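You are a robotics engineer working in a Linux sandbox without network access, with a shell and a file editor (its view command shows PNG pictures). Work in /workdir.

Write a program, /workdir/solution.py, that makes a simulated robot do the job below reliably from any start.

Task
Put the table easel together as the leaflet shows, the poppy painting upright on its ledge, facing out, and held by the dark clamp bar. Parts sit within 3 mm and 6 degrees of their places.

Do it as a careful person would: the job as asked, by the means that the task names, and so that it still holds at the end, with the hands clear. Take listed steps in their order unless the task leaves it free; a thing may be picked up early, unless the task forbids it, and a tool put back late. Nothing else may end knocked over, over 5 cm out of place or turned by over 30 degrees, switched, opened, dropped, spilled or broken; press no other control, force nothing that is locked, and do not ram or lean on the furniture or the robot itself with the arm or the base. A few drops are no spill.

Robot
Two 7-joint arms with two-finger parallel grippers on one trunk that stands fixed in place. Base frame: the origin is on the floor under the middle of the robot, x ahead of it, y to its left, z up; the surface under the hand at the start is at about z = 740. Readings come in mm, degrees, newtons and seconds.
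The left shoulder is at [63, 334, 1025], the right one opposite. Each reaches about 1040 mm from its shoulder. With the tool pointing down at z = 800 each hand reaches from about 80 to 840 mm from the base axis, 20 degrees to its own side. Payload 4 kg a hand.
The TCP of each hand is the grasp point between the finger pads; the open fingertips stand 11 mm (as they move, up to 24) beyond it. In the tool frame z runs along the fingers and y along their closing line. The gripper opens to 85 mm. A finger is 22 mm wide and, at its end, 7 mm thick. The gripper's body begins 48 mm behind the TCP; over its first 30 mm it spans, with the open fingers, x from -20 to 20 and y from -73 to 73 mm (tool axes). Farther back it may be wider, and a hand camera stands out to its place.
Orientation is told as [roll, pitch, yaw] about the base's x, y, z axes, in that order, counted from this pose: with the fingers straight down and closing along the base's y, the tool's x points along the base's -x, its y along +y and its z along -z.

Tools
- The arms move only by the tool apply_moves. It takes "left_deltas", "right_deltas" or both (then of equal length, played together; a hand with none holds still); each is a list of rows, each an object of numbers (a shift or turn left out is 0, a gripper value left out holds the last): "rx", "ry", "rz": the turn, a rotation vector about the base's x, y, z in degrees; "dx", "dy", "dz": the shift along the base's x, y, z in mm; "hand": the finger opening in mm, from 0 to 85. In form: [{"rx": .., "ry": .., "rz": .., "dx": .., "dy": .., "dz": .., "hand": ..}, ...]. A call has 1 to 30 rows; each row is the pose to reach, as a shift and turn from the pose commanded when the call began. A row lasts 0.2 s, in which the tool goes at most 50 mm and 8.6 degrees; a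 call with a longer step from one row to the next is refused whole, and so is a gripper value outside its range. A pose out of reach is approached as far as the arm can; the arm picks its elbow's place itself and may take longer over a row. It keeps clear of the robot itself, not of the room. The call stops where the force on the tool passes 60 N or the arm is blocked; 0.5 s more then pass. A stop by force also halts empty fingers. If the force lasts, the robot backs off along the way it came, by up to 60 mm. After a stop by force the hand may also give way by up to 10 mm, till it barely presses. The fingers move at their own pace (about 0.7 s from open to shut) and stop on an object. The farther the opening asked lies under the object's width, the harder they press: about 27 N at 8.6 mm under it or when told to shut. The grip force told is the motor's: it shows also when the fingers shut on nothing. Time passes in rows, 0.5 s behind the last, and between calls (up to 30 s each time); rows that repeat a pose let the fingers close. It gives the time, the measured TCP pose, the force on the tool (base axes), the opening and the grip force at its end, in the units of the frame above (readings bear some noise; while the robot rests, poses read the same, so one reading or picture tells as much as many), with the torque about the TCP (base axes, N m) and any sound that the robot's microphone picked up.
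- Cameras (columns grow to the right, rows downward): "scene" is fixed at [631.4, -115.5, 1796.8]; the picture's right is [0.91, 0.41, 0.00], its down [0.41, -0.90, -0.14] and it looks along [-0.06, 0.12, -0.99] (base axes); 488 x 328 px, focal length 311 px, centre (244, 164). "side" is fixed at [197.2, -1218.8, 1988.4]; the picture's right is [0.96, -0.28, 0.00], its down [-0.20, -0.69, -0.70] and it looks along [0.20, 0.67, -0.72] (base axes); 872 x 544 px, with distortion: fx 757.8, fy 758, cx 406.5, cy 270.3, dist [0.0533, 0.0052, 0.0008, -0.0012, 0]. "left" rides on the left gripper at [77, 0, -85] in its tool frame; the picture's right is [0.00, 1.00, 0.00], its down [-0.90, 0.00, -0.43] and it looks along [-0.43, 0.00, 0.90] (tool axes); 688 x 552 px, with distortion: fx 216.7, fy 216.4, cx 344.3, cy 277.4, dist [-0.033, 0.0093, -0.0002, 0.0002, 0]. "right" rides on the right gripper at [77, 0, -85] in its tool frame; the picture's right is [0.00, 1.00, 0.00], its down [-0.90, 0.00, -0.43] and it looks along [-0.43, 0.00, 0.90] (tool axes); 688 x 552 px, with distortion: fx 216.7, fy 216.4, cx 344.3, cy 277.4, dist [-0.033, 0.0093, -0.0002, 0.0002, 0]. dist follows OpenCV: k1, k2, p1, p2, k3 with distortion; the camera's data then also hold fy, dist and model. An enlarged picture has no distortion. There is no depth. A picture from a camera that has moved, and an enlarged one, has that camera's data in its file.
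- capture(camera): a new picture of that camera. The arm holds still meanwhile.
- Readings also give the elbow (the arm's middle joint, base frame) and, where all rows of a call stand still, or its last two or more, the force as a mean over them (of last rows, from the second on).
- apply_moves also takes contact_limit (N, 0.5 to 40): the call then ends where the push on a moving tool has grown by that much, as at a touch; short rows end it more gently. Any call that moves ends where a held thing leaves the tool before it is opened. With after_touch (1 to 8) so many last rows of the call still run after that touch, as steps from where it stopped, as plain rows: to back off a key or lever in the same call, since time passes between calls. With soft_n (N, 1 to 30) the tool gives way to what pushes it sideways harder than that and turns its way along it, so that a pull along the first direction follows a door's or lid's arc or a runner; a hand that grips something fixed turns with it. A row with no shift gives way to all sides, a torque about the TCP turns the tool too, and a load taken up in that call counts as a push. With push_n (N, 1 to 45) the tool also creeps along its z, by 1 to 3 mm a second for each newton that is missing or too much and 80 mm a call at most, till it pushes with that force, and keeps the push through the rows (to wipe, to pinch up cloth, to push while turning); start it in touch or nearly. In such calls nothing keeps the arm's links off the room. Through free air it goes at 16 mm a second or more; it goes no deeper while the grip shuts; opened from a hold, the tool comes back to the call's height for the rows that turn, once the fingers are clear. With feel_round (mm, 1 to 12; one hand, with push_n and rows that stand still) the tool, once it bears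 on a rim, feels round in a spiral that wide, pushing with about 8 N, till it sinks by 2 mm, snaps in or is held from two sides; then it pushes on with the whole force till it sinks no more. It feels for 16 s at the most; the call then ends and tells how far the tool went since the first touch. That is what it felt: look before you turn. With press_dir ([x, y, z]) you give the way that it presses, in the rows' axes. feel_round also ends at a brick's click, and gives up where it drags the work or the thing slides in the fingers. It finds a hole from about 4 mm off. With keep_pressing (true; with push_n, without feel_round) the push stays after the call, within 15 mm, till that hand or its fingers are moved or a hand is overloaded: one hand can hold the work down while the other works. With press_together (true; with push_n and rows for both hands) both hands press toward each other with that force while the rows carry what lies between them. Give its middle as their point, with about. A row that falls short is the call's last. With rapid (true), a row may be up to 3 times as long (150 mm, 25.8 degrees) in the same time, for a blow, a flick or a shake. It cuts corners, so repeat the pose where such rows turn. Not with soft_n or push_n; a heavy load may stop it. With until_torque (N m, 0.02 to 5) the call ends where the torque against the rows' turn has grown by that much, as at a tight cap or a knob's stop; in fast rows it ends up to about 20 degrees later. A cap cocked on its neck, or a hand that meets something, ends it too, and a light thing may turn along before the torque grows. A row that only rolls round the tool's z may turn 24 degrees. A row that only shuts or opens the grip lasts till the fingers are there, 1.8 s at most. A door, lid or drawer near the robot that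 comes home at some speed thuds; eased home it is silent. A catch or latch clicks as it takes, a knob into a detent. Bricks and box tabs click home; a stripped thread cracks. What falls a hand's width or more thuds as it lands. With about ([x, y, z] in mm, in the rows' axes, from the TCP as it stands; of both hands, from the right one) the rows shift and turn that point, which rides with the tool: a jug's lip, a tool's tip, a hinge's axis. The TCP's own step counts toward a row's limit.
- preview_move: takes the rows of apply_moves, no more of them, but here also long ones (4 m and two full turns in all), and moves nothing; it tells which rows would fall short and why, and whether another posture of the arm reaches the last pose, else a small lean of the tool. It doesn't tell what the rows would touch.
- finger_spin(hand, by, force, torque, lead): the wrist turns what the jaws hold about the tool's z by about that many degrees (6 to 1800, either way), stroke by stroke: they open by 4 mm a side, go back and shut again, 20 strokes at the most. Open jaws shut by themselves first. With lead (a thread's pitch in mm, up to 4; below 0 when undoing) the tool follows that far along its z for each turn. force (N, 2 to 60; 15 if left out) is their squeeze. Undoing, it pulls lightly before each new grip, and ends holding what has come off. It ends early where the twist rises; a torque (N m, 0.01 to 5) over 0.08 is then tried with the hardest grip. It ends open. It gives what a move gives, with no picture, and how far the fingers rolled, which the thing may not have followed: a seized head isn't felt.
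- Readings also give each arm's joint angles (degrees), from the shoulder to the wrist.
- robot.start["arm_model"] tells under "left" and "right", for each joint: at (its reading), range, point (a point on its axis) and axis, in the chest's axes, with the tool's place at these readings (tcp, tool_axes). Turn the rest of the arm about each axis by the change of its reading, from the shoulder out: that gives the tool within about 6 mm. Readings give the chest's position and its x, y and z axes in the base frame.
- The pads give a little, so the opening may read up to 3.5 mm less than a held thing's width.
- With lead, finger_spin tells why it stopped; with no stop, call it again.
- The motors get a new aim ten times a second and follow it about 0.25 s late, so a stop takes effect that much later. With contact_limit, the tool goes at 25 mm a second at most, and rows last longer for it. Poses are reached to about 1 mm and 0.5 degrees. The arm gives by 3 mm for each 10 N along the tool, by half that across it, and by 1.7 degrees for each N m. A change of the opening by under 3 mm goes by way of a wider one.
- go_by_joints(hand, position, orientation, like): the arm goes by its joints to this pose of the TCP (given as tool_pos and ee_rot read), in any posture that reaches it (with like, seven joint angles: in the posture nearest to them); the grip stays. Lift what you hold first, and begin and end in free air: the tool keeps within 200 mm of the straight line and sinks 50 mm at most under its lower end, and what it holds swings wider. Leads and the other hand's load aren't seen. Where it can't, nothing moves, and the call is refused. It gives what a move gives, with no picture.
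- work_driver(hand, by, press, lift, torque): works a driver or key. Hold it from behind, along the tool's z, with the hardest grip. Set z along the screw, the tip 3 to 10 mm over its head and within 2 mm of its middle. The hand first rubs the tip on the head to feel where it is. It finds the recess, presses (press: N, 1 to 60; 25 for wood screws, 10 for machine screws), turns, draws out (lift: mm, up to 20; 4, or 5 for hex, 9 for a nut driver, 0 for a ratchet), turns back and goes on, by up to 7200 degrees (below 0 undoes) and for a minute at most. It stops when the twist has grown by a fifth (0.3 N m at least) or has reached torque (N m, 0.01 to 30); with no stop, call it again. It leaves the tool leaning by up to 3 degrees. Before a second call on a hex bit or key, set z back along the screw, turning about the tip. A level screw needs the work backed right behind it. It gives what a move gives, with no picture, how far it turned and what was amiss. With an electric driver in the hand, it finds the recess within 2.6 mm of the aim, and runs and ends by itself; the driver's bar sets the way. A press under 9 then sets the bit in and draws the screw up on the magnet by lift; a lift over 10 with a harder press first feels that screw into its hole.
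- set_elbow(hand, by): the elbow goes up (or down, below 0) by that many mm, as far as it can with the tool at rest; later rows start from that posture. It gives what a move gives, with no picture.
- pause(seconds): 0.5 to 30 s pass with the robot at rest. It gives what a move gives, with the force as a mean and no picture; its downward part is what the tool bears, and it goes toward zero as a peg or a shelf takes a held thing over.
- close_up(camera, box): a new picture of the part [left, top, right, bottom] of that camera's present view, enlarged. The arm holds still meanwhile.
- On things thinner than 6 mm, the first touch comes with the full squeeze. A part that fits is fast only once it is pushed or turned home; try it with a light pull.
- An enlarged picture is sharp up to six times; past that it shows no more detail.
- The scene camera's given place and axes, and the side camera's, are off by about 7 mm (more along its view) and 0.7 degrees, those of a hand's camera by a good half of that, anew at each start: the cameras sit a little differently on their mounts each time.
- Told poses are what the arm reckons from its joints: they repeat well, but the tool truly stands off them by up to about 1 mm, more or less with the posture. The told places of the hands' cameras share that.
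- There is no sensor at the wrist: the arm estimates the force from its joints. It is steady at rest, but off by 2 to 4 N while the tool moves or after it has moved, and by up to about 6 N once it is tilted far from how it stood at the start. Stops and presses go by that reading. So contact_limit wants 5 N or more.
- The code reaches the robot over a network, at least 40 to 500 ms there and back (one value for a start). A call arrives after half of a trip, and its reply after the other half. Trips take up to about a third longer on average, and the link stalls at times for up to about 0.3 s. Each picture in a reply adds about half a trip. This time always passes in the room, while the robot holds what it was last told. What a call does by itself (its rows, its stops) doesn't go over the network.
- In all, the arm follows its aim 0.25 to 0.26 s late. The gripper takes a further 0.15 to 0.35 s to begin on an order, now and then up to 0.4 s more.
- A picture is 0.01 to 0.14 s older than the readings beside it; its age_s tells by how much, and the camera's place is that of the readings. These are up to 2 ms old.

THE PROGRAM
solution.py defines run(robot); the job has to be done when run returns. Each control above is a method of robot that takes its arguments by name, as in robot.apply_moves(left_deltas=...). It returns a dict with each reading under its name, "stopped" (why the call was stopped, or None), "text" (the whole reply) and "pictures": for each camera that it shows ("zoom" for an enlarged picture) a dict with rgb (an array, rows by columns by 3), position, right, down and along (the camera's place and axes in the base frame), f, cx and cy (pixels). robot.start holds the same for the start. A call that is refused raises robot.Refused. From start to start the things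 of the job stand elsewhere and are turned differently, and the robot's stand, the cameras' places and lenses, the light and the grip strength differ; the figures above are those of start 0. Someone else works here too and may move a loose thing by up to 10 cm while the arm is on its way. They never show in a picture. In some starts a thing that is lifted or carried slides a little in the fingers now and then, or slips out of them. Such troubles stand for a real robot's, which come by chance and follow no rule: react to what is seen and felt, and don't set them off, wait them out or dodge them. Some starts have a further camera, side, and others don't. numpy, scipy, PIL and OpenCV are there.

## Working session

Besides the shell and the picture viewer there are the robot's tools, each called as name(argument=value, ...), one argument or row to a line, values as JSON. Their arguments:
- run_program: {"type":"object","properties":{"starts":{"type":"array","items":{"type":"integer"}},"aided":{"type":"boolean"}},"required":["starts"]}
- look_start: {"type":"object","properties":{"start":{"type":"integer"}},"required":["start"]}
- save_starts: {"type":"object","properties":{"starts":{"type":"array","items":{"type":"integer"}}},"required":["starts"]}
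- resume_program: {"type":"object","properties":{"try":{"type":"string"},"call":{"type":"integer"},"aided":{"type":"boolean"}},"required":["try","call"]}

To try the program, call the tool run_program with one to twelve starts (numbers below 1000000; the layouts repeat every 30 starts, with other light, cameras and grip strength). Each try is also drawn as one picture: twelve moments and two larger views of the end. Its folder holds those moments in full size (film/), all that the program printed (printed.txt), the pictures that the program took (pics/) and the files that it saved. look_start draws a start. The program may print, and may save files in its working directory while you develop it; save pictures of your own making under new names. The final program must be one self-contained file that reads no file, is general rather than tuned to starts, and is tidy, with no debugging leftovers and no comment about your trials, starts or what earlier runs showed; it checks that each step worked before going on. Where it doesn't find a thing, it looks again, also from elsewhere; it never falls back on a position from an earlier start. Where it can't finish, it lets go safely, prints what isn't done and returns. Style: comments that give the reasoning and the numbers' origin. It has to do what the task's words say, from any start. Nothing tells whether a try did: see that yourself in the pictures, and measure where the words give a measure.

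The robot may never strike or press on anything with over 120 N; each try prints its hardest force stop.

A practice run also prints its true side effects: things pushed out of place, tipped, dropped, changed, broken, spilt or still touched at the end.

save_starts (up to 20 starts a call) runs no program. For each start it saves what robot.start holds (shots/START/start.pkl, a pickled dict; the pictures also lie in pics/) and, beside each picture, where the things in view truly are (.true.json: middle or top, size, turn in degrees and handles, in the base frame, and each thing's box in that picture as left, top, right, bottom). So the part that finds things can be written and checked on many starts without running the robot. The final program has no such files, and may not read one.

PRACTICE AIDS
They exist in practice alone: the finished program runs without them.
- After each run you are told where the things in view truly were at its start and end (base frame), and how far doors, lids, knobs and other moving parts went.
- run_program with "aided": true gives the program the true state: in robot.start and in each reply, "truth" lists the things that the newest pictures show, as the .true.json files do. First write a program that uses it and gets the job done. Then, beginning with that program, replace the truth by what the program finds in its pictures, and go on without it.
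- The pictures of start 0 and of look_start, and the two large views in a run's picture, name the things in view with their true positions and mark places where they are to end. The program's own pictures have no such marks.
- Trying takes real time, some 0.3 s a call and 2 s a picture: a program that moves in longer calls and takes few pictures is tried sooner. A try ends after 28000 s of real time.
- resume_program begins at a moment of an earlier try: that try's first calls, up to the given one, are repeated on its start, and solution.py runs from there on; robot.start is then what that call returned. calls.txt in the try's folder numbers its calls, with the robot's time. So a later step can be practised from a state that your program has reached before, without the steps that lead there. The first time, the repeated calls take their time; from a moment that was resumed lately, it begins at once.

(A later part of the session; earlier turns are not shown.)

```bash
cd /workdir && for s in 1 8; do echo ==== $s; grep -v '^   #' runs/027_start$s/dev.txt | grep -v '   cand' | cut -c1-200 | tail -120; done
```

```text
==== 1
verify base [525.31  13.26 767.92] [0.07 0.01 0.14] (0.93, 514) err [0.31 0.26 0.92]
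verify post [524.84 -46.81 881.92] [ 0.01 -0.21  0.36] (0.87, 9) err [ 0.84 -0.81  0.92]
INSPECT right peg 357 [ 0.34  0.07  0.   -0.01  0.21 -0.22] (np.float64(0.34282502561062095), np.float64(0.30605010358444734))
verify ledge [508.31  13.79 835.09] [-0.14 -3.62  0.08] (0.95, 455) err [-0.69 -0.21  1.09]
verify base [525.38  13.34 767.91] [0.06 0.01 0.16] (0.94, 529) err [0.38 0.34 0.91]
verify post [526.4   72.19 881.92] [0.39 0.44 0.18] (1.0, 1) err [ 2.4  -1.81  0.92]
verify post [524.76 -46.73 881.92] [ 0.   -0.25  0.41] (1.0, 8) err [ 0.76 -0.73  0.92]
INSPECT ledge 357 [-0.82  0.85  0.18 -0.22 -3.63  0.52] (np.float64(1.5986416513914679), np.float64(3.676053397149926))
verify painting [498.    13.58 896.82] [-0.35  9.46  0.11] (0.98, 185) err [0.   0.58 3.82]
verify base [525.4   13.29 767.92] [0.07 0.01 0.13] (0.93, 521) err [0.4  0.29 0.92]
verify ledge [508.46  13.7  836.21] [-0.02 -0.31  0.3 ] (0.77, 453) err [-0.54 -0.3   2.21]
verify post [526.48  72.23 881.92] [0.41 0.46 0.2 ] (1.0, 1) err [ 2.48 -1.77  0.92]
verify post [524.92 -46.71 881.92] [ 0.01 -0.22  0.41] (0.87, 9) err [ 0.92 -0.71  0.92]
INSPECT painting 357 [ 0.68 -0.39  0.55 -0.34 -1.52 -0.16] (np.float64(2.707788366919621), np.float64(1.5672791043342988))
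verify clamp bar [516.32  15.05 961.46] [-0.09  2.16  0.11] (0.99, 209) err [-0.68  0.05  1.46]
verify base [525.39  13.29 767.93] [0.06 0.02 0.15] (0.92, 545) err [0.39 0.29 0.93]
verify post [526.51  72.16 881.92] [0.42 0.45 0.2 ] (0.5, 2) err [ 2.51 -1.84  0.92]
verify post [525.01 -46.66 881.92] [-0.02 -0.18  0.35] (0.88, 10) err [ 1.01 -0.66  0.92]
INSPECT clamp bar 357 [-2.98  1.71 -0.18 -0.15  2.14  0.34] (np.float64(3.763716998625195), np.float64(2.1695350241978892))
verify top rail [525.12  12.9  999.99] [ 0.13  0.01 -0.15] (1.0, 5) err [ 2.12 -2.1   0.99]
verify base [525.27  13.26 767.92] [0.07 0.01 0.14] (0.92, 501) err [0.27 0.26 0.92]
verify post [526.39  72.28 881.92] [0.37 0.42 0.19] (0.5, 2) err [ 2.39 -1.72  0.92]
verify post [524.92 -46.82 881.92] [ 0.03 -0.21  0.38] (0.87, 9) err [ 0.92 -0.82  0.92]
INSPECT top rail 357 [ 0.25 -0.3   0.06  0.06 -0.01  0.19] (np.float64(0.5448338513426259), np.float64(0.20386368630550886))
aside False
The painting: there is no way to take it.
verify post [526.31  78.33 881.62] [-2.25  0.53  0.51] (0.67, 3) err [2.31 4.33 0.62]
verify base [525.14  13.28 767.91] [0.07 0.01 0.16] (0.91, 553) err [0.14 0.28 0.91]
INSPECT left post 366 [ 0.16 -0.06 -0.27 -2.29  0.49  0.29] (np.float64(2.5279150005762303), np.float64(2.3585349030278597))
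verify post [523.69 -46.3  881.87] [-0.22 -0.61  0.58] (0.88, 10) err [-0.31 -0.3   0.87]
verify base [525.15  13.3  767.92] [0.07 0.01 0.16] (0.91, 543) err [0.15 0.3  0.92]
INSPECT right post 366 [-0.26 -0.1   0.04 -0.28 -0.62  0.41] (np.float64(0.9588516080546048), np.float64(0.7993216699584835))
verify peg [524.96  80.33 814.92] [0.   0.   0.16] (0.0, 0) err [-0.04 -2.67  1.92]
verify base [525.13  13.32 767.91] [0.07 0.01 0.17] (0.91, 553) err [0.13 0.32 0.91]
verify post [526.16  72.27 881.92] [0.38 0.43 0.22] (0.5, 2) err [ 2.16 -1.73  0.92]
INSPECT left peg 366 [0. 0. 0. 0. 0. 0.] (np.float64(0.0), np.float64(0.0))
verify peg [525.33 -53.66 814.92] [  -0.     -0.   -179.83] (0.0, 0) err [0.33 1.34 1.92]
verify base [525.14  13.3  767.91] [0.07 0.01 0.17] (0.91, 553) err [0.14 0.3  0.91]
verify post [524.69 -46.8  881.92] [ 0.03 -0.21  0.41] (0.87, 9) err [ 0.69 -0.8   0.92]
INSPECT right peg 366 [ 0.34  0.11  0.   -0.03  0.21 -0.24] (np.float64(0.3596130186160794), np.float64(0.32230158544859877))
verify ledge [507.99  13.78 835.13] [-0.08 -3.61  0.13] (0.95, 455) err [-1.01 -0.22  1.13]
verify base [525.11  13.3  767.91] [0.06 0.01 0.16] (0.93, 519) err [0.11 0.3  0.91]
verify post [526.15  72.24 881.92] [0.39 0.43 0.25] (1.0, 1) err [ 2.15 -1.76  0.92]
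verify post [524.61 -46.78 881.92] [ 0.03 -0.25  0.43] (1.0, 8) err [ 0.61 -0.78  0.92]
INSPECT ledge 366 [-0.95  0.84  0.21 -0.15 -3.62  0.53] (np.float64(1.7231662579074014), np.float64(3.6642297321917954))
verify painting [497.69  13.48 897.02] [-0.37  9.49  0.1 ] (0.98, 183) err [-0.31  0.48  4.02]
verify base [525.16  13.27 767.91] [0.06 0.01 0.15] (0.94, 544) err [0.16 0.27 0.91]
verify ledge [508.1   13.75 835.06] [-0.02 -3.56  0.17] (0.94, 453) err [-0.9  -0.25  1.06]
verify post [526.16  72.2  881.92] [0.41 0.44 0.24] (1.0, 1) err [ 2.16 -1.8   0.92]
verify post [524.68 -46.85 881.92] [ 0.06 -0.21  0.33] (1.0, 9) err [ 0.68 -0.85  0.92]
INSPECT painting 366 [ 0.72 -0.6   3.09 -0.35 -1.33 -0.04] (np.float64(4.1130207395739475), np.float64(1.3780368581002866))
verify top rail [524.9   12.91 999.98] [ 0.07  0.01 -0.14] (1.0, 5) err [ 1.9  -2.09  0.98]
verify base [525.14  13.33 767.91] [0.07 0.01 0.17] (0.91, 553) err [0.14 0.33 0.91]
verify post [526.16  72.24 881.92] [0.38 0.42 0.21] (0.5, 2) err [ 2.16 -1.76  0.92]
verify post [524.7  -46.83 881.92] [ 0.02 -0.21  0.39] (0.87, 9) err [ 0.7  -0.83  0.92]
INSPECT top rail 366 [ 0.25 -0.3   0.06  0.01 -0.01  0.2 ] (np.float64(0.5466643378292362), np.float64(0.19743542633452743))
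aside False
The painting: there is no way to take it.
verify post [527.25  79.04 881.6 ] [-2.7   0.88  0.53] (0.79, 4) err [3.25 5.04 0.6 ]
verify base [525.3   13.42 767.92] [0.07 0.02 0.16] (0.92, 553) err [0.3  0.42 0.92]
INSPECT left post 374 [ 0.16 -0.49 -0.23 -2.77  0.86  0.37] (np.float64(2.753596014469663), np.float64(2.9268509286614752))
verify post [523.3  -45.99 882.  ] [-0.4  -0.75  0.8 ] (1.0, 9) err [-0.7   0.01  1.  ]
verify base [525.3   13.43 767.92] [0.07 0.02 0.17] (0.92, 533) err [0.3  0.43 0.92]
INSPECT right post 374 [-0.48 -0.33  0.16 -0.47 -0.77  0.64] (np.float64(1.328226099800637), np.float64(1.098431091284151))
verify peg [526.16  82.87 814.35] [-2.7   0.88  0.53] (0.0, 0) err [ 1.16 -0.13  1.35]
verify base [525.3   13.44 767.92] [0.06 0.02 0.17] (0.92, 544) err [0.3  0.44 0.92]
verify post [527.11  78.87 881.61] [-2.67  0.84  0.62] (0.79, 4) err [3.11 4.87 0.61]
INSPECT left peg 374 [ 0.1   0.14 -0.01 -0.03  0.04 -0.09] (np.float64(0.17016721569553725), np.float64(0.10287272047713618))
verify peg [525.49 -53.54 814.92] [  -0.     -0.   -179.83] (0.0, 0) err [0.49 1.46 1.92]
verify base [525.27  13.45 767.92] [0.06 0.01 0.17] (0.92, 545) err [0.27 0.45 0.92]
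verify post [524.81 -46.69 881.92] [ 0.02 -0.21  0.4 ] (0.87, 9) err [ 0.81 -0.69  0.92]
INSPECT right peg 374 [ 0.38  0.13  0.   -0.02  0.21 -0.23] (np.float64(0.4029024879031428), np.float64(0.31474592565973947))
verify ledge [508.2   13.85 835.13] [-0.13 -3.59  0.1 ] (0.94, 455) err [-0.8  -0.15  1.13]
verify base [525.29  13.4  767.92] [0.06 0.01 0.15] (0.94, 529) err [0.29 0.4  0.92]
verify post [527.08  78.79 881.61] [-2.65  0.83  0.69] (1.0, 2) err [3.08 4.79 0.61]
verify post [524.72 -46.62 881.92] [ 0.03 -0.26  0.42] (1.0, 8) err [ 0.72 -0.62  0.92]
INSPECT ledge 374 [-1.06 -0.86  0.33 -0.21 -3.6   0.67] (np.float64(1.9632834099256706), np.float64(3.6702705328815006))
verify painting [497.94  13.7  896.77] [-0.36  9.47  0.12] (0.98, 183) err [-0.06  0.7   3.77]
verify base [525.39  13.49 767.92] [0.06 0.02 0.16] (0.93, 549) err [0.39 0.49 0.92]
verify ledge [508.36  13.82 836.29] [-0.03 -0.43  0.28] (0.75, 453) err [-0.64 -0.18  2.29]
verify post [526.84  78.39 881.63] [-2.59  0.76  0.81] (1.0, 3) err [2.84 4.39 0.63]
verify post [524.8  -46.63 881.92] [-0.03 -0.21  0.42] (1.0, 9) err [ 0.8  -0.63  0.92]
INSPECT painting 374 [ 0.7  -0.4   0.45 -0.34 -1.73 -0.12] (np.float64(3.0744884125671663), np.float64(1.7671677525707667))
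verify top rail [ 526.96   18.38 1000.72] [ 0.62  0.2  -1.15] (1.0, 1) err [3.96 3.38 1.72]
verify base [525.27  13.42 767.92] [0.06 0.02 0.17] (0.93, 547) err [0.27 0.42 0.92]
verify post [526.86  78.59 881.62] [-2.63  0.76  0.86] (0.59, 4) err [2.86 4.59 0.62]
verify post [524.87 -46.69 881.92] [ 0.04 -0.23  0.39] (1.0, 9) err [ 0.87 -0.69  0.92]
INSPECT top rail 374 [0.59 0.14 1.01 0.56 0.17 0.53] (np.float64(1.5933683098125209), np.float64(0.7901371110956897))
aside False
The left post: there is no way to take it.
verify post [526.54  78.23 881.51] [-2.6   0.66  0.6 ] (0.67, 3) err [2.54 4.23 0.51]
verify base [525.14  13.21 767.91] [0.06 0.01 0.17] (0.93, 545) err [0.14 0.21 0.91]
INSPECT left post 382 [ 0.11 -0.9  -0.32 -2.59  0.61  0.39] (np.float64(2.0800149719481413), np.float64(2.6839694324953354))
Traceback (most recent call last):
  File "solution.py", line 1831, in run
    try: _run(rec)
         ~~~~^^^^^
  File "solution.py", line 1743, in run
    work.assemble()
    ~~~~~~~~~~~~~^^
  File "solution.py", line 1716, in assemble
    self.recover(step, keep=setbacks[step] % 2)  # every other time with a new grasp
    ~~~~~~~~~~~~^^^^^^^^^^^^^^^^^^^^^^^^^^^^^^^
  File "solution.py", line 1704, in recover
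    self.check_easel(None if any(hand.load for hand in self.hands) else step)
    ~~~~~~~~~~~~~~~~^^^^^^^^^^^^^^^^^^^^^^^^^^^^^^^^^^^^^^^^^^^^^^^^^^^^^^^^^
  File "solution.py", line 1624, in check_easel
    self.inspect(step, views)
    ~~~~~~~~~~~~^^^^^^^^^^^^^
  File "solution.py", line 1604, in inspect
    self.settle()
    ~~~~~~~~~~~^^
  File "solution.py", line 813, in settle
    step.part.pose = None if self.base.pose is None else step.seat()
                                                         ~~~~~~~~~^^
  File "solution.py", line 1209, in seat
    return self.carriers[0].pose @ shift(0, 7 * self.side, HOLE_Z) @ turn(z=90 - 90 * self.side)
           ~~~~~~~~~~~~~~~~~~~~~~^~~~~~~~~~~~~~~~~~~~~~~~~~~~~~~~~
ValueError: matmul: Input operand 0 does not have enough dimensions (has 0, gufunc core with signature (n?,k),(k,m?)->(n?,m?) requires 1)
cpu 127 real 764
==== 8
verify post [574.73 123.48 881.54] [ 0.23 -0.82  0.34] (0.89, 19) err [-0.27  0.48  0.54]
verify post [573.35   2.41 881.51] [ 0.28 -0.8  -0.82] (0.87, 19) err [ 0.35 -0.59  0.51]
INSPECT clamp bar 378 [ 1.33  0.03  0.57  0.19 -5.05  0.02] (np.float64(1.5441626793007404), np.float64(5.050406234184172))
The clamp bar: it isn't home.
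verify post [575.05 128.88 881.45] [-2.5  -0.75 -0.71] (0.37, 5) err [0.05 5.88 0.45]
verify base [576.23  63.26 767.54] [ 0.08  0.01 -0.78] (0.9, 528) err [ 1.23 -0.74  0.54]
INSPECT left post 388 [-0.3  -0.17 -0.03 -2.47 -0.65  0.08] (np.float64(2.695028432986382), np.float64(2.5520159799851503))
verify post [573.9    1.69 881.25] [ 0.29 -0.38 -0.6 ] (0.92, 13) err [ 0.9  -1.31  0.25]
verify base [576.31  63.25 767.55] [ 0.08  0.02 -0.79] (0.88, 523) err [ 1.31 -0.75  0.55]
INSPECT right post 388 [-0.73 -0.94 -0.22  0.21 -0.39  0.19] (np.float64(1.6516922987291773), np.float64(0.48643506661943187))
verify peg [577.23 130.27 814.53] [ 0.    0.   -0.79] (0.0, 0) err [ 1.23 -2.73  1.53]
verify base [576.2   63.25 767.55] [ 0.09  0.02 -0.79] (0.89, 491) err [ 1.2  -0.75  0.55]
verify post [578.63 121.96 881.52] [ 0.47  0.54 -0.78] (0.5, 2) err [ 3.63 -1.04  0.52]
INSPECT left peg 388 [0. 0. 0. 0. 0. 0.] (np.float64(0.0), np.float64(0.0))
verify peg [575.27  -3.71 814.53] [  0.     0.   179.21] (0.0, 0) err [1.27 2.29 1.53]
verify base [576.26  63.3  767.55] [ 0.08  0.01 -0.79] (0.89, 506) err [ 1.26 -0.7   0.55]
verify post [574.52   1.71 881.53] [ 0.53 -0.27 -0.82] (0.87, 11) err [ 1.52 -1.29  0.53]
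INSPECT right peg 388 [ 0.52  0.96  0.07 -0.53  0.28  0.03] (np.float64(1.0945321064396922), np.float64(0.596939541305315))
verify ledge [558.98  63.13 834.82] [ 0.06 -3.99 -0.79] (0.91, 456) err [-0.02 -0.87  1.82]
verify base [576.22  63.31 767.55] [ 0.08  0.02 -0.78] (0.93, 512) err [ 1.22 -0.69  0.55]
verify post [578.59 121.99 881.52] [ 0.48  0.55 -0.78] (1.0, 1) err [ 3.59 -1.01  0.52]
verify post [574.5    1.77 881.52] [ 0.55 -0.32 -0.79] (1.0, 10) err [ 1.5  -1.23  0.52]
INSPECT ledge 388 [-1.01  0.51  0.4  -0.08 -4.01  0.73] (np.float64(1.8976554092714706), np.float64(4.075358021267159))
verify painting [548.8   62.77 897.59] [-0.11  9.3  -0.65] (0.95, 182) err [ 0.8  -0.23  4.59]
verify base [576.31  63.3  767.55] [ 0.08  0.02 -0.79] (0.92, 517) err [ 1.31 -0.7   0.55]
verify ledge [559.45  63.07 835.54] [ 0.14 -0.41 -0.44] (0.7, 452) err [ 0.45 -0.93  2.54]
verify post [577.1  123.27 881.53] [ 0.02  0.02 -0.78] (0.0, 1) err [2.1  0.27 0.53]
verify post [574.54   1.81 881.53] [ 0.51 -0.28 -0.78] (0.87, 11) err [ 1.54 -1.19  0.53]
INSPECT painting 388 [ 0.66 -0.52  1.99 -0.17 -1.09 -0.19] (np.float64(2.869509422535394), np.float64(1.1171829501294985))
verify clamp bar [566.98  62.74 961.09] [ 0.13  1.9  -0.54] (0.97, 211) err [-0.02 -0.26  1.09]
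verify base [576.35  63.22 767.56] [ 0.08  0.03 -0.78] (0.88, 524) err [ 1.35 -0.78  0.56]
verify post [577.14 123.36 881.53] [-0.01  0.   -0.8 ] (0.0, 3) err [2.14 0.36 0.53]
verify post [574.37   1.97 881.52] [ 0.45 -0.37 -0.72] (1.0, 13) err [ 1.37 -1.03  0.52]
INSPECT clamp bar 388 [-2.79  0.33 -0.13  0.08  1.86  0.99] (np.float64(3.8366365551892274), np.float64(2.1100039658939775))
aside False
The painting: there is no way to take it.
verify post [577.61 137.84 880.76] [-5.33  0.05 -1.13] (0.25, 4) err [ 2.61 14.84 -0.24]
verify base [576.52  63.32 767.55] [ 0.08  0.03 -0.73] (0.9, 548) err [ 1.52 -0.68  0.55]
INSPECT left post 396 [ 0.09  2.05 -0.27 -5.27  0.05 -0.33] (np.float64(7.768334247883177), np.float64(5.280979599480846))
verify post [573.71   2.3  880.94] [ 0.42 -0.46 -0.32] (0.91, 56) err [ 0.71 -0.7  -0.06]
verify base [576.54  63.39 767.55] [ 0.08  0.03 -0.74] (0.89, 549) err [ 1.54 -0.61  0.55]
INSPECT right post 396 [-1.02 -0.16 -0.52  0.34 -0.49  0.42] (np.float64(1.7166325914336726), np.float64(0.7267867000990631))
verify peg [577.4  130.41 814.53] [ 0.    0.   -0.74] (0.0, 0) err [ 1.4  -2.59  1.53]
verify base [576.53  63.38 767.54] [ 0.08  0.03 -0.73] (0.88, 542) err [ 1.53 -0.62  0.54]
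verify post [577.31 123.41 881.53] [ 0.    0.   -0.74] (0.0, 1) err [2.31 0.41 0.53]
INSPECT left peg 396 [0. 0. 0. 0. 0. 0.] (np.float64(0.0), np.float64(0.0))
verify peg [575.67  -3.58 814.53] [  0.     0.   179.27] (0.0, 0) err [1.67 2.42 1.53]
verify base [576.69  63.46 767.56] [ 0.09  0.03 -0.73] (0.89, 543) err [ 1.69 -0.54  0.56]
verify post [573.98   2.42 881.5 ] [ 0.46 -0.54 -0.61] (0.93, 56) err [ 0.98 -0.58  0.5 ]
INSPECT right peg 396 [ 1.13  0.46  0.09 -0.46  0.54 -0.12] (np.float64(1.2240108022519662), np.float64(0.7175087515661456))
verify ledge [560.01  63.28 834.39] [ 0.04 -3.58 -0.67] (0.91, 467) err [ 1.01 -0.72  1.39]
verify base [576.6   63.41 767.56] [ 0.08  0.04 -0.73] (0.91, 538) err [ 1.6  -0.59  0.56]
verify post [577.44 123.49 881.53] [ 0.    0.   -0.73] (0.0, 0) err [2.44 0.49 0.53]
verify post [573.94   2.55 881.5 ] [ 0.47 -0.58 -0.56] (1.0, 53) err [ 0.94 -0.45  0.5 ]
INSPECT ledge 396 [ 0.36 -0.16 -0.14 -0.08 -3.62  0.69] (np.float64(1.1084566138260958), np.float64(3.6824592787077255))
verify painting [549.54  62.51 896.36] [ 0.02  9.34 -0.75] (0.98, 252) err [ 1.54 -0.49  3.36]
verify base [576.6   63.39 767.56] [ 0.08  0.04 -0.73] (0.92, 544) err [ 1.6  -0.61  0.56]
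verify ledge [560.02  63.28 834.36] [ 0.04 -3.49 -0.68] (0.91, 467) err [ 1.02 -0.72  1.36]
verify post [577.35 123.43 881.53] [ 0.    0.   -0.73] (0.0, 0) err [2.35 0.43 0.53]
verify post [573.9    2.54 881.5 ] [ 0.46 -0.56 -0.53] (1.0, 50) err [ 0.9  -0.46  0.5 ]
INSPECT painting 396 [ 0.8  -0.93  3.07 -0.05 -0.45 -0.08] (np.float64(3.343504425998953), np.float64(0.4553963166501214))
aside False
The painting: there is no way to take it.
verify post [578.39 127.66 881.31] [-1.6   0.54 -0.27] (0.71, 4) err [3.39 4.66 0.31]
verify base [576.05  63.21 767.55] [ 0.09  0.04 -0.82] (0.88, 537) err [ 1.05 -0.79  0.55]
INSPECT left post 404 [ 0.26  0.84 -0.28 -1.68  0.52  0.55] (np.float64(2.800069514277184), np.float64(1.8420652740745618))
verify post [573.68   1.69 881.25] [ 0.32 -0.41 -0.49] (0.82, 12) err [ 0.68 -1.31  0.25]
verify base [576.08  63.21 767.55] [ 0.08  0.04 -0.83] (0.89, 525) err [ 1.08 -0.79  0.55]
INSPECT right post 404 [-0.6  -0.84 -0.21  0.23 -0.45  0.34] (np.float64(1.5514017851314754), np.float64(0.6056056815857711))
verify peg [577.78 132.79 814.14] [-1.6   0.54 -0.27] (0.0, 0) err [ 1.78 -0.21  1.14]
verify base [576.07  63.2  767.55] [ 0.08  0.04 -0.83] (0.88, 534) err [ 1.07 -0.8   0.55]
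verify post [578.29 127.54 881.31] [-1.55  0.51 -0.13] (0.71, 4) err [3.29 4.54 0.31]
INSPECT left peg 404 [ 0.07  0.07 -0.01 -0.05  0.03 -0.14] (np.float64(0.09655976829291617), np.float64(0.14890974486896008))
verify peg [575.09  -3.77 814.53] [  0.     0.   179.17] (0.0, 0) err [1.09 2.23 1.53]
verify base [576.08  63.23 767.55] [ 0.09  0.04 -0.82] (0.89, 530) err [ 1.08 -0.77  0.55]
verify post [574.2    1.73 881.53] [ 0.53 -0.34 -0.79] (0.88, 10) err [ 1.2  -1.27  0.53]
INSPECT right peg 404 [ 0.58  0.89  0.07 -0.53  0.35 -0.04] (np.float64(1.0639221937920267), np.float64(0.6313518105228036))
verify ledge [558.82  63.17 834.69] [ 0.07 -3.63 -0.76] (0.92, 456) err [-0.18 -0.83  1.69]
verify base [576.11  63.26 767.55] [ 0.09  0.03 -0.82] (0.93, 512) err [ 1.11 -0.74  0.55]
verify post [578.2  127.42 881.32] [-1.51  0.48  0.01] (1.0, 3) err [3.2  4.42 0.32]
verify post [574.14   1.82 881.53] [ 0.51 -0.37 -0.77] (1.0, 9) err [ 1.14 -1.18  0.53]
INSPECT ledge 404 [-0.95 -1.13  0.26 -0.06 -3.66  0.7 ] (np.float64(2.037706094793085), np.float64(3.7282920878917))
verify painting [548.25  62.8  895.21] [-0.08  9.36 -0.8 ] (0.98, 178) err [ 0.25 -0.2   2.21]
verify base [576.24  63.22 767.55] [ 0.09  0.04 -0.84] (0.93, 531) err [ 1.24 -0.78  0.55]
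verify ledge [558.94  63.19 835.36] [-0.11 -1.02 -0.71] (0.82, 453) err [-0.06 -0.81  2.36]
verify post [578.18 127.25 881.32] [-1.44  0.48  0.13] (1.0, 3) err [3.18 4.25 0.32]
verify post [574.21   1.9  881.53] [ 0.49 -0.36 -0.72] (1.0, 10) err [ 1.21 -1.1   0.53]
INSPECT painting 404 [ 0.55 -0.67  0.03 -0.16 -1.53 -0.07] (np.float64(2.6947091307853337), np.float64(1.541565776786129))
aside False
The left post: there is no way to take it.
verify post [576.98 128.53 881.43] [-3.17 -0.03 -0.55] (0.5, 2) err [1.98 5.53 0.43]
verify base [576.34  62.95 767.55] [ 0.09  0.04 -0.79] (0.88, 534) err [ 1.34 -1.05  0.55]
INSPECT left post 412 [-0.11 -1.26 -0.03 -3.36 -0.04  0.19] (np.float64(2.3827177040755863), np.float64(3.3652291288859235))
Traceback (most recent call last):
  File "solution.py", line 1831, in run
    try: _run(rec)
         ~~~~^^^^^
  File "solution.py", line 1743, in run
    work.assemble()
    ~~~~~~~~~~~~~^^
  File "solution.py", line 1716, in assemble
    self.recover(step, keep=setbacks[step] % 2)  # every other time with a new grasp
    ~~~~~~~~~~~~^^^^^^^^^^^^^^^^^^^^^^^^^^^^^^^
  File "solution.py", line 1704, in recover
    self.check_easel(None if any(hand.load for hand in self.hands) else step)
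    ~~~~~~~~~~~~~~~~^^^^^^^^^^^^^^^^^^^^^^^^^^^^^^^^^^^^^^^^^^^^^^^^^^^^^^^^^
  File "solution.py", line 1624, in check_easel
    self.inspect(step, views)
    ~~~~~~~~~~~~^^^^^^^^^^^^^
  File "solution.py", line 1604, in inspect
    self.settle()
    ~~~~~~~~~~~^^
  File "solution.py", line 813, in settle
    step.part.pose = None if self.base.pose is None else step.seat()
                                                         ~~~~~~~~~^^
  File "solution.py", line 1209, in seat
    return self.carriers[0].pose @ shift(0, 7 * self.side, HOLE_Z) @ turn(z=90 - 90 * self.side)
           ~~~~~~~~~~~~~~~~~~~~~~^~~~~~~~~~~~~~~~~~~~~~~~~~~~~~~~~
ValueError: matmul: Input operand 0 does not have enough dimensions (has 0, gufunc core with signature (n?,k),(k,m?)->(n?,m?) requires 1)
cpu 131 real 805
```

```bash
cd /workdir && cat tools/replay.py && ls runs/027_start1/pics | tail -12 && grep -n 'CHECKPOINT\|^The ' runs/027_start*/dev.txt | cut -c1-170 | head -150
```

```text
# replay.py runprefix [from=call] [tags...]: replays a logged run offline with the present sources; draws the tagged fits to v/
import sys
args=sys.argv[1:]
exec(open('/workdir/tools/dev.py').read())
folder=(glob.glob(f'/workdir/runs/{args[0]}') or glob.glob(f'/workdir/runs/{args[0]}*'))[0]
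if 'own' in args:
    exec(open(folder+'/solution.py').read()); RESUME=STOP=None
for f in glob.glob('/workdir/v/r_*.png'): os.remove(f)
def draw(tag):
    if not any(tag.startswith(a) or a=='all' for a in args[1:]): return
    views,guesses,others,sightings,H,cams,jit=DEV.last
    ims=[]
    for v,c in zip(views,cams):
        old=v.camera; v.camera=c
        ims.append(overlay(v,[(g.shape,s.pose) for g,s in zip(guesses,sightings)],others,1,f'{DEV.rec.n} {tag}'))
        v.camera=old
    mont(ims,2 if len(ims)!=3 else 3,f'/workdir/v/r_{DEV.rec.n:03d}_{tag}.png')
DEV.draw=draw
LOG=pickle.load(open(folder+'/log.pkl','rb'))
for a in args:
    if a.startswith('from='):
        states=pickle.load(open(folder+'/states.pkl','rb'))
        n=max(k for k in states if k<=int(a[5:])); k=LOG['state']['n'] if LOG['state'] else 0; i=1
        while k<n: k+=not isinstance(LOG['calls'][i][2],str); i+=1
        LOG=dict(calls=[('start',{},states[n]['start'])]+LOG['calls'][i:],state=states[n])
class Off:
    offline=LOG
    class Refused(Exception): pass
run(Off())
404_zoom.json
404_zoom.png
407_zoom.json
407_zoom.png
413_zoom.json
413_zoom.png
416_zoom.json
416_zoom.png
421_zoom.json
421_zoom.png
424_zoom.json
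424_zoom.png
runs/027_start0/dev.txt:126:CHECKPOINT 67 cpu 75
runs/027_start0/dev.txt:134:The left post: it slipped out of the fingers.
runs/027_start0/dev.txt:136:The left post: the left arm was stopped: stopped in row 1 (left hand): the held thing left the tool; the commanded pose is now the measured on
runs/027_start0/dev.txt:246:CHECKPOINT 150 cpu 117
runs/027_start0/dev.txt:305:The right post: it catches on an edge.
runs/027_start0/dev.txt:389:CHECKPOINT 257 cpu 156
runs/027_start0/dev.txt:432:CHECKPOINT 296 cpu 160
runs/027_start0/dev.txt:475:CHECKPOINT 335 cpu 164
runs/027_start0/dev.txt:517:CHECKPOINT 371 cpu 169
runs/027_start0/dev.txt:518:The painting: it isn't to be found.
runs/027_start0/dev.txt:605:The painting: it isn't to be found.
runs/027_start0/dev.txt:691:The painting: it isn't to be found.
runs/027_start0/dev.txt:778:The painting: it isn't to be found.
runs/027_start0/dev.txt:907:CHECKPOINT 610 cpu 341
runs/027_start0/dev.txt:950:CHECKPOINT 647 cpu 350
runs/027_start0/dev.txt:966:The top rail: the post isn't to be seen where it should be.
runs/027_start0/dev.txt:1035:CHECKPOINT 706 cpu 364
runs/027_start0/dev.txt:1036:The top rail: it isn't to be found.
runs/027_start0/dev.txt:1116:CHECKPOINT 741 cpu 384
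runs/027_start0/dev.txt:1121:The top rail: there is no way to take it.
runs/027_start0/dev.txt:1145:The top rail: the post isn't to be seen where it should be.
runs/027_start0/dev.txt:1176:The top rail: the post isn't to be seen where it should be.
runs/027_start0/dev.txt:1226:The ledge: there is no way to take it.
runs/027_start0/dev.txt:1282:CHECKPOINT 853 cpu 421
runs/027_start0/dev.txt:1283:The top rail: it isn't to be found.
runs/027_start0/dev.txt:1325:The painting: there is no way to take it.
runs/027_start0/dev.txt:1355:The painting: there is no way to take it.
runs/027_start0/dev.txt:1384:The right post: there is no way to take it.
runs/027_start0/dev.txt:1408:The painting: there is no way to take it.
runs/027_start0/dev.txt:1438:The right post: there is no way to take it.
runs/027_start0/dev.txt:1463:The ledge: there is no way to take it.
runs/027_start0/dev.txt:1486:The right post: there is no way to take it.
runs/027_start0/dev.txt:1505:The ledge: there is no way to take it.
runs/027_start0/dev.txt:1529:The left post: there is no way to take it.
runs/027_start1/dev.txt:97:CHECKPOINT 48 cpu 56
runs/027_start1/dev.txt:128:CHECKPOINT 79 cpu 60
runs/027_start1/dev.txt:160:CHECKPOINT 111 cpu 66
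runs/027_start1/dev.txt:201:CHECKPOINT 148 cpu 69
runs/027_start1/dev.txt:244:CHECKPOINT 187 cpu 72
runs/027_start1/dev.txt:286:CHECKPOINT 223 cpu 80
runs/027_start1/dev.txt:330:CHECKPOINT 259 cpu 87
runs/027_start1/dev.txt:384:CHECKPOINT 303 cpu 93
runs/027_start1/dev.txt:394:The top rail: it slipped out of the fingers.
runs/027_start1/dev.txt:440:The top rail: it isn't home.
runs/027_start1/dev.txt:482:The painting: there is no way to take it.
runs/027_start1/dev.txt:517:The painting: there is no way to take it.
runs/027_start1/dev.txt:552:The left post: there is no way to take it.
runs/027_start14/dev.txt:97:CHECKPOINT 48 cpu 57
runs/027_start14/dev.txt:107:The left post: it slipped out of the fingers.
runs/027_start14/dev.txt:154:CHECKPOINT 95 cpu 68
runs/027_start14/dev.txt:167:The right post: it slipped out of the fingers.
runs/027_start14/dev.txt:213:CHECKPOINT 144 cpu 79
runs/027_start14/dev.txt:254:CHECKPOINT 181 cpu 83
runs/027_start14/dev.txt:267:The right peg: it slipped out of the fingers.
runs/027_start14/dev.txt:302:The right peg: the fingers shut to 0 mm, not 14.
runs/027_start14/dev.txt:304:The right peg: the right arm was stopped: stopped in row 4 (right hand): the held thing left the tool; the commanded pose is now the measured
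runs/027_start14/dev.txt:354:The right peg: the fingers shut to 0 mm, not 14.
runs/027_start14/dev.txt:356:The right peg: the right arm was stopped: stopped in row 3 (right hand): the held thing left the tool; the commanded pose is now the measured
runs/027_start14/dev.txt:407:The right peg: the fingers shut to 6 mm, not 14.
runs/027_start14/dev.txt:461:The right peg: it no longer lies where it was seen.
runs/027_start14/dev.txt:511:The right peg: the fingers shut to 0 mm, not 14.
runs/027_start3/dev.txt:98:CHECKPOINT 51 cpu 69
runs/027_start3/dev.txt:130:CHECKPOINT 83 cpu 73
runs/027_start3/dev.txt:140:The right post: it slipped out of the fingers.
runs/027_start3/dev.txt:191:CHECKPOINT 134 cpu 82
runs/027_start3/dev.txt:233:CHECKPOINT 172 cpu 85
runs/027_start3/dev.txt:275:CHECKPOINT 210 cpu 88
runs/027_start3/dev.txt:316:CHECKPOINT 245 cpu 94
runs/027_start3/dev.txt:360:CHECKPOINT 281 cpu 100
runs/027_start3/dev.txt:401:CHECKPOINT 316 cpu 106
runs/027_start3/dev.txt:438:CHECKPOINT 348 cpu 113
runs/027_start3/dev.txt:480:The ledge: there is no way to take it.
runs/027_start3/dev.txt:509:The painting: there is no way to take it.
runs/027_start3/dev.txt:545:The ledge: there is no way to take it.
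runs/027_start3/dev.txt:604:The clamp bar: it isn't home.
runs/027_start3/dev.txt:654:The clamp bar: the post isn't to be seen where it should be.
runs/027_start3/dev.txt:699:The left post: there is no way to take it.
runs/027_start4/dev.txt:97:CHECKPOINT 48 cpu 57
runs/027_start4/dev.txt:128:CHECKPOINT 79 cpu 61
runs/027_start4/dev.txt:160:CHECKPOINT 111 cpu 66
runs/027_start4/dev.txt:203:The left peg: it isn't home.
runs/027_start4/dev.txt:258:CHECKPOINT 195 cpu 77
runs/027_start4/dev.txt:300:CHECKPOINT 231 cpu 87
runs/027_start4/dev.txt:344:CHECKPOINT 267 cpu 91
runs/027_start4/dev.txt:386:CHECKPOINT 303 cpu 98
runs/027_start4/dev.txt:426:CHECKPOINT 338 cpu 109
runs/027_start4/dev.txt:466:The right post: there is no way to take it.
runs/027_start4/dev.txt:486:The ledge: there is no way to take it.
runs/027_start4/dev.txt:510:The left post: there is no way to take it.
runs/027_start4/dev.txt:529:The ledge: there is no way to take it.
runs/027_start4/dev.txt:553:The painting: there is no way to take it.
runs/027_start4/dev.txt:583:The left post: there is no way to take it.
runs/027_start4/dev.txt:602:The ledge: there is no way to take it.
runs/027_start4/dev.txt:626:The left post: there is no way to take it.
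runs/027_start4/dev.txt:645:The left post: there is no way to take it.
runs/027_start4/dev.txt:664:The ledge: there is no way to take it.
runs/027_start4/dev.txt:688:The left post: there is no way to take it.
runs/027_start4/dev.txt:712:The left post: there is no way to take it.
runs/027_start8/dev.txt:97:CHECKPOINT 48 cpu 55
runs/027_start8/dev.txt:128:CHECKPOINT 79 cpu 59
runs/027_start8/dev.txt:169:CHECKPOINT 118 cpu 63
runs/027_start8/dev.txt:212:CHECKPOINT 157 cpu 67
runs/027_start8/dev.txt:256:CHECKPOINT 197 cpu 71
runs/027_start8/dev.txt:298:CHECKPOINT 233 cpu 78
runs/027_start8/dev.txt:342:CHECKPOINT 269 cpu 84
runs/027_start8/dev.txt:384:CHECKPOINT 305 cpu 90
runs/027_start8/dev.txt:422:CHECKPOINT 338 cpu 97
runs/027_start8/dev.txt:464:The painting: there is no way to take it.
runs/027_start8/dev.txt:519:The clamp bar: it isn't home.
runs/027_start8/dev.txt:557:The painting: there is no way to take it.
runs/027_start8/dev.txt:587:The painting: there is no way to take it.
runs/027_start8/dev.txt:617:The left post: there is no way to take it.
```

```bash
cd /workdir && OMP_NUM_THREADS=1 python3 tools/replay.py 027_start8 from=338 verify > /tmp/o.txt; ls v/ | grep r_; sed -n 1,14p /tmp/o.txt | cut -c1-200; ls runs/027_start8/pics | tail -24
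```

```text
r_346_verify.png
r_355_verify.png
r_378_verify.png
r_388_verify.png
r_396_verify.png
r_404_verify.png
r_412_verify.png
   #340 t=561.2 l apply [435.3, 402.7, 1087.4] [-0.2, -0.1, -134.7] F [-0.6, -0.8, 0.3] o 85.2 0.0 J [23, 11, 43, 89, -7, 83, -25] 
   #342 t=565.8 r apply [327.9, 60.3, 927.1] [-27.1, 0.2, 109.9] F [1.6, -0.6, 0.1] o 34.0 0.0 J [88, 20, 26, 114, 20, 28, -152] 
   #345 t=572.0 r apply [328.4, 68.7, 926.5] [26.9, 0.2, -110.0] F [1.2, 0.1, -0.1] o 34.0 0.2 J [67, 30, -8, 95, 36, 61, -24] 
verify post [576.09 124.33 881.83] [-0.89 -0.25 -0.43] (0.81, 12) err [1.09 0.33 0.83]
verify base [576.14  63.7  767.54] [ 0.05  0.01 -0.84] (0.87, 563) err [ 1.14 -0.3   0.54]
INSPECT left post 346 [-0.37 -1.38  0.25 -0.94 -0.25  0.41] (np.float64(1.447178710698217), np.float64(1.0515220215472152))
verify post [573.8    2.46 881.23] [ 0.37 -0.5  -0.56] (0.72, 13) err [ 0.8  -1.54  0.23]
verify base [576.17  63.69 767.55] [ 0.04  0.01 -0.83] (0.88, 564) err [ 1.17 -0.31  0.55]
INSPECT right post 346 [-0.38 -0.43 -0.27  0.32 -0.51  0.27] (np.float64(1.243561339776079), np.float64(0.6570068229063745))
verify peg [577.14 130.7  814.53] [ 0.    0.   -0.83] (0.0, 0) err [ 1.14 -1.3   1.53]
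verify base [576.14  63.64 767.54] [ 0.05  0.01 -0.85] (0.89, 582) err [ 1.14 -0.36  0.54]
verify post [576.19 124.97 881.53] [-0.45 -0.31 -0.78] (0.76, 11) err [1.19 0.97 0.53]
INSPECT left peg 346 [ 0.49 -0.73  0.06  0.46  0.31 -0.05] (np.float64(0.8843615472829097), np.float64(0.5517697495160038))
verify peg [575.15  -3.33 814.53] [  0.     0.   179.15] (0.0, 0) err [1.15 1.67 1.53]
414_zoom.json
414_zoom.png
415_zoom.json
415_zoom.png
418_zoom.json
418_zoom.png
419_zoom.json
419_zoom.png
426_zoom.json
426_zoom.png
430_zoom.json
430_zoom.png
435_zoom.json
435_zoom.png
438_zoom.json
438_zoom.png
443_zoom.json
443_zoom.png
447_zoom.json
447_zoom.png
452_zoom.json
452_zoom.png
455_zoom.json
455_zoom.png
```

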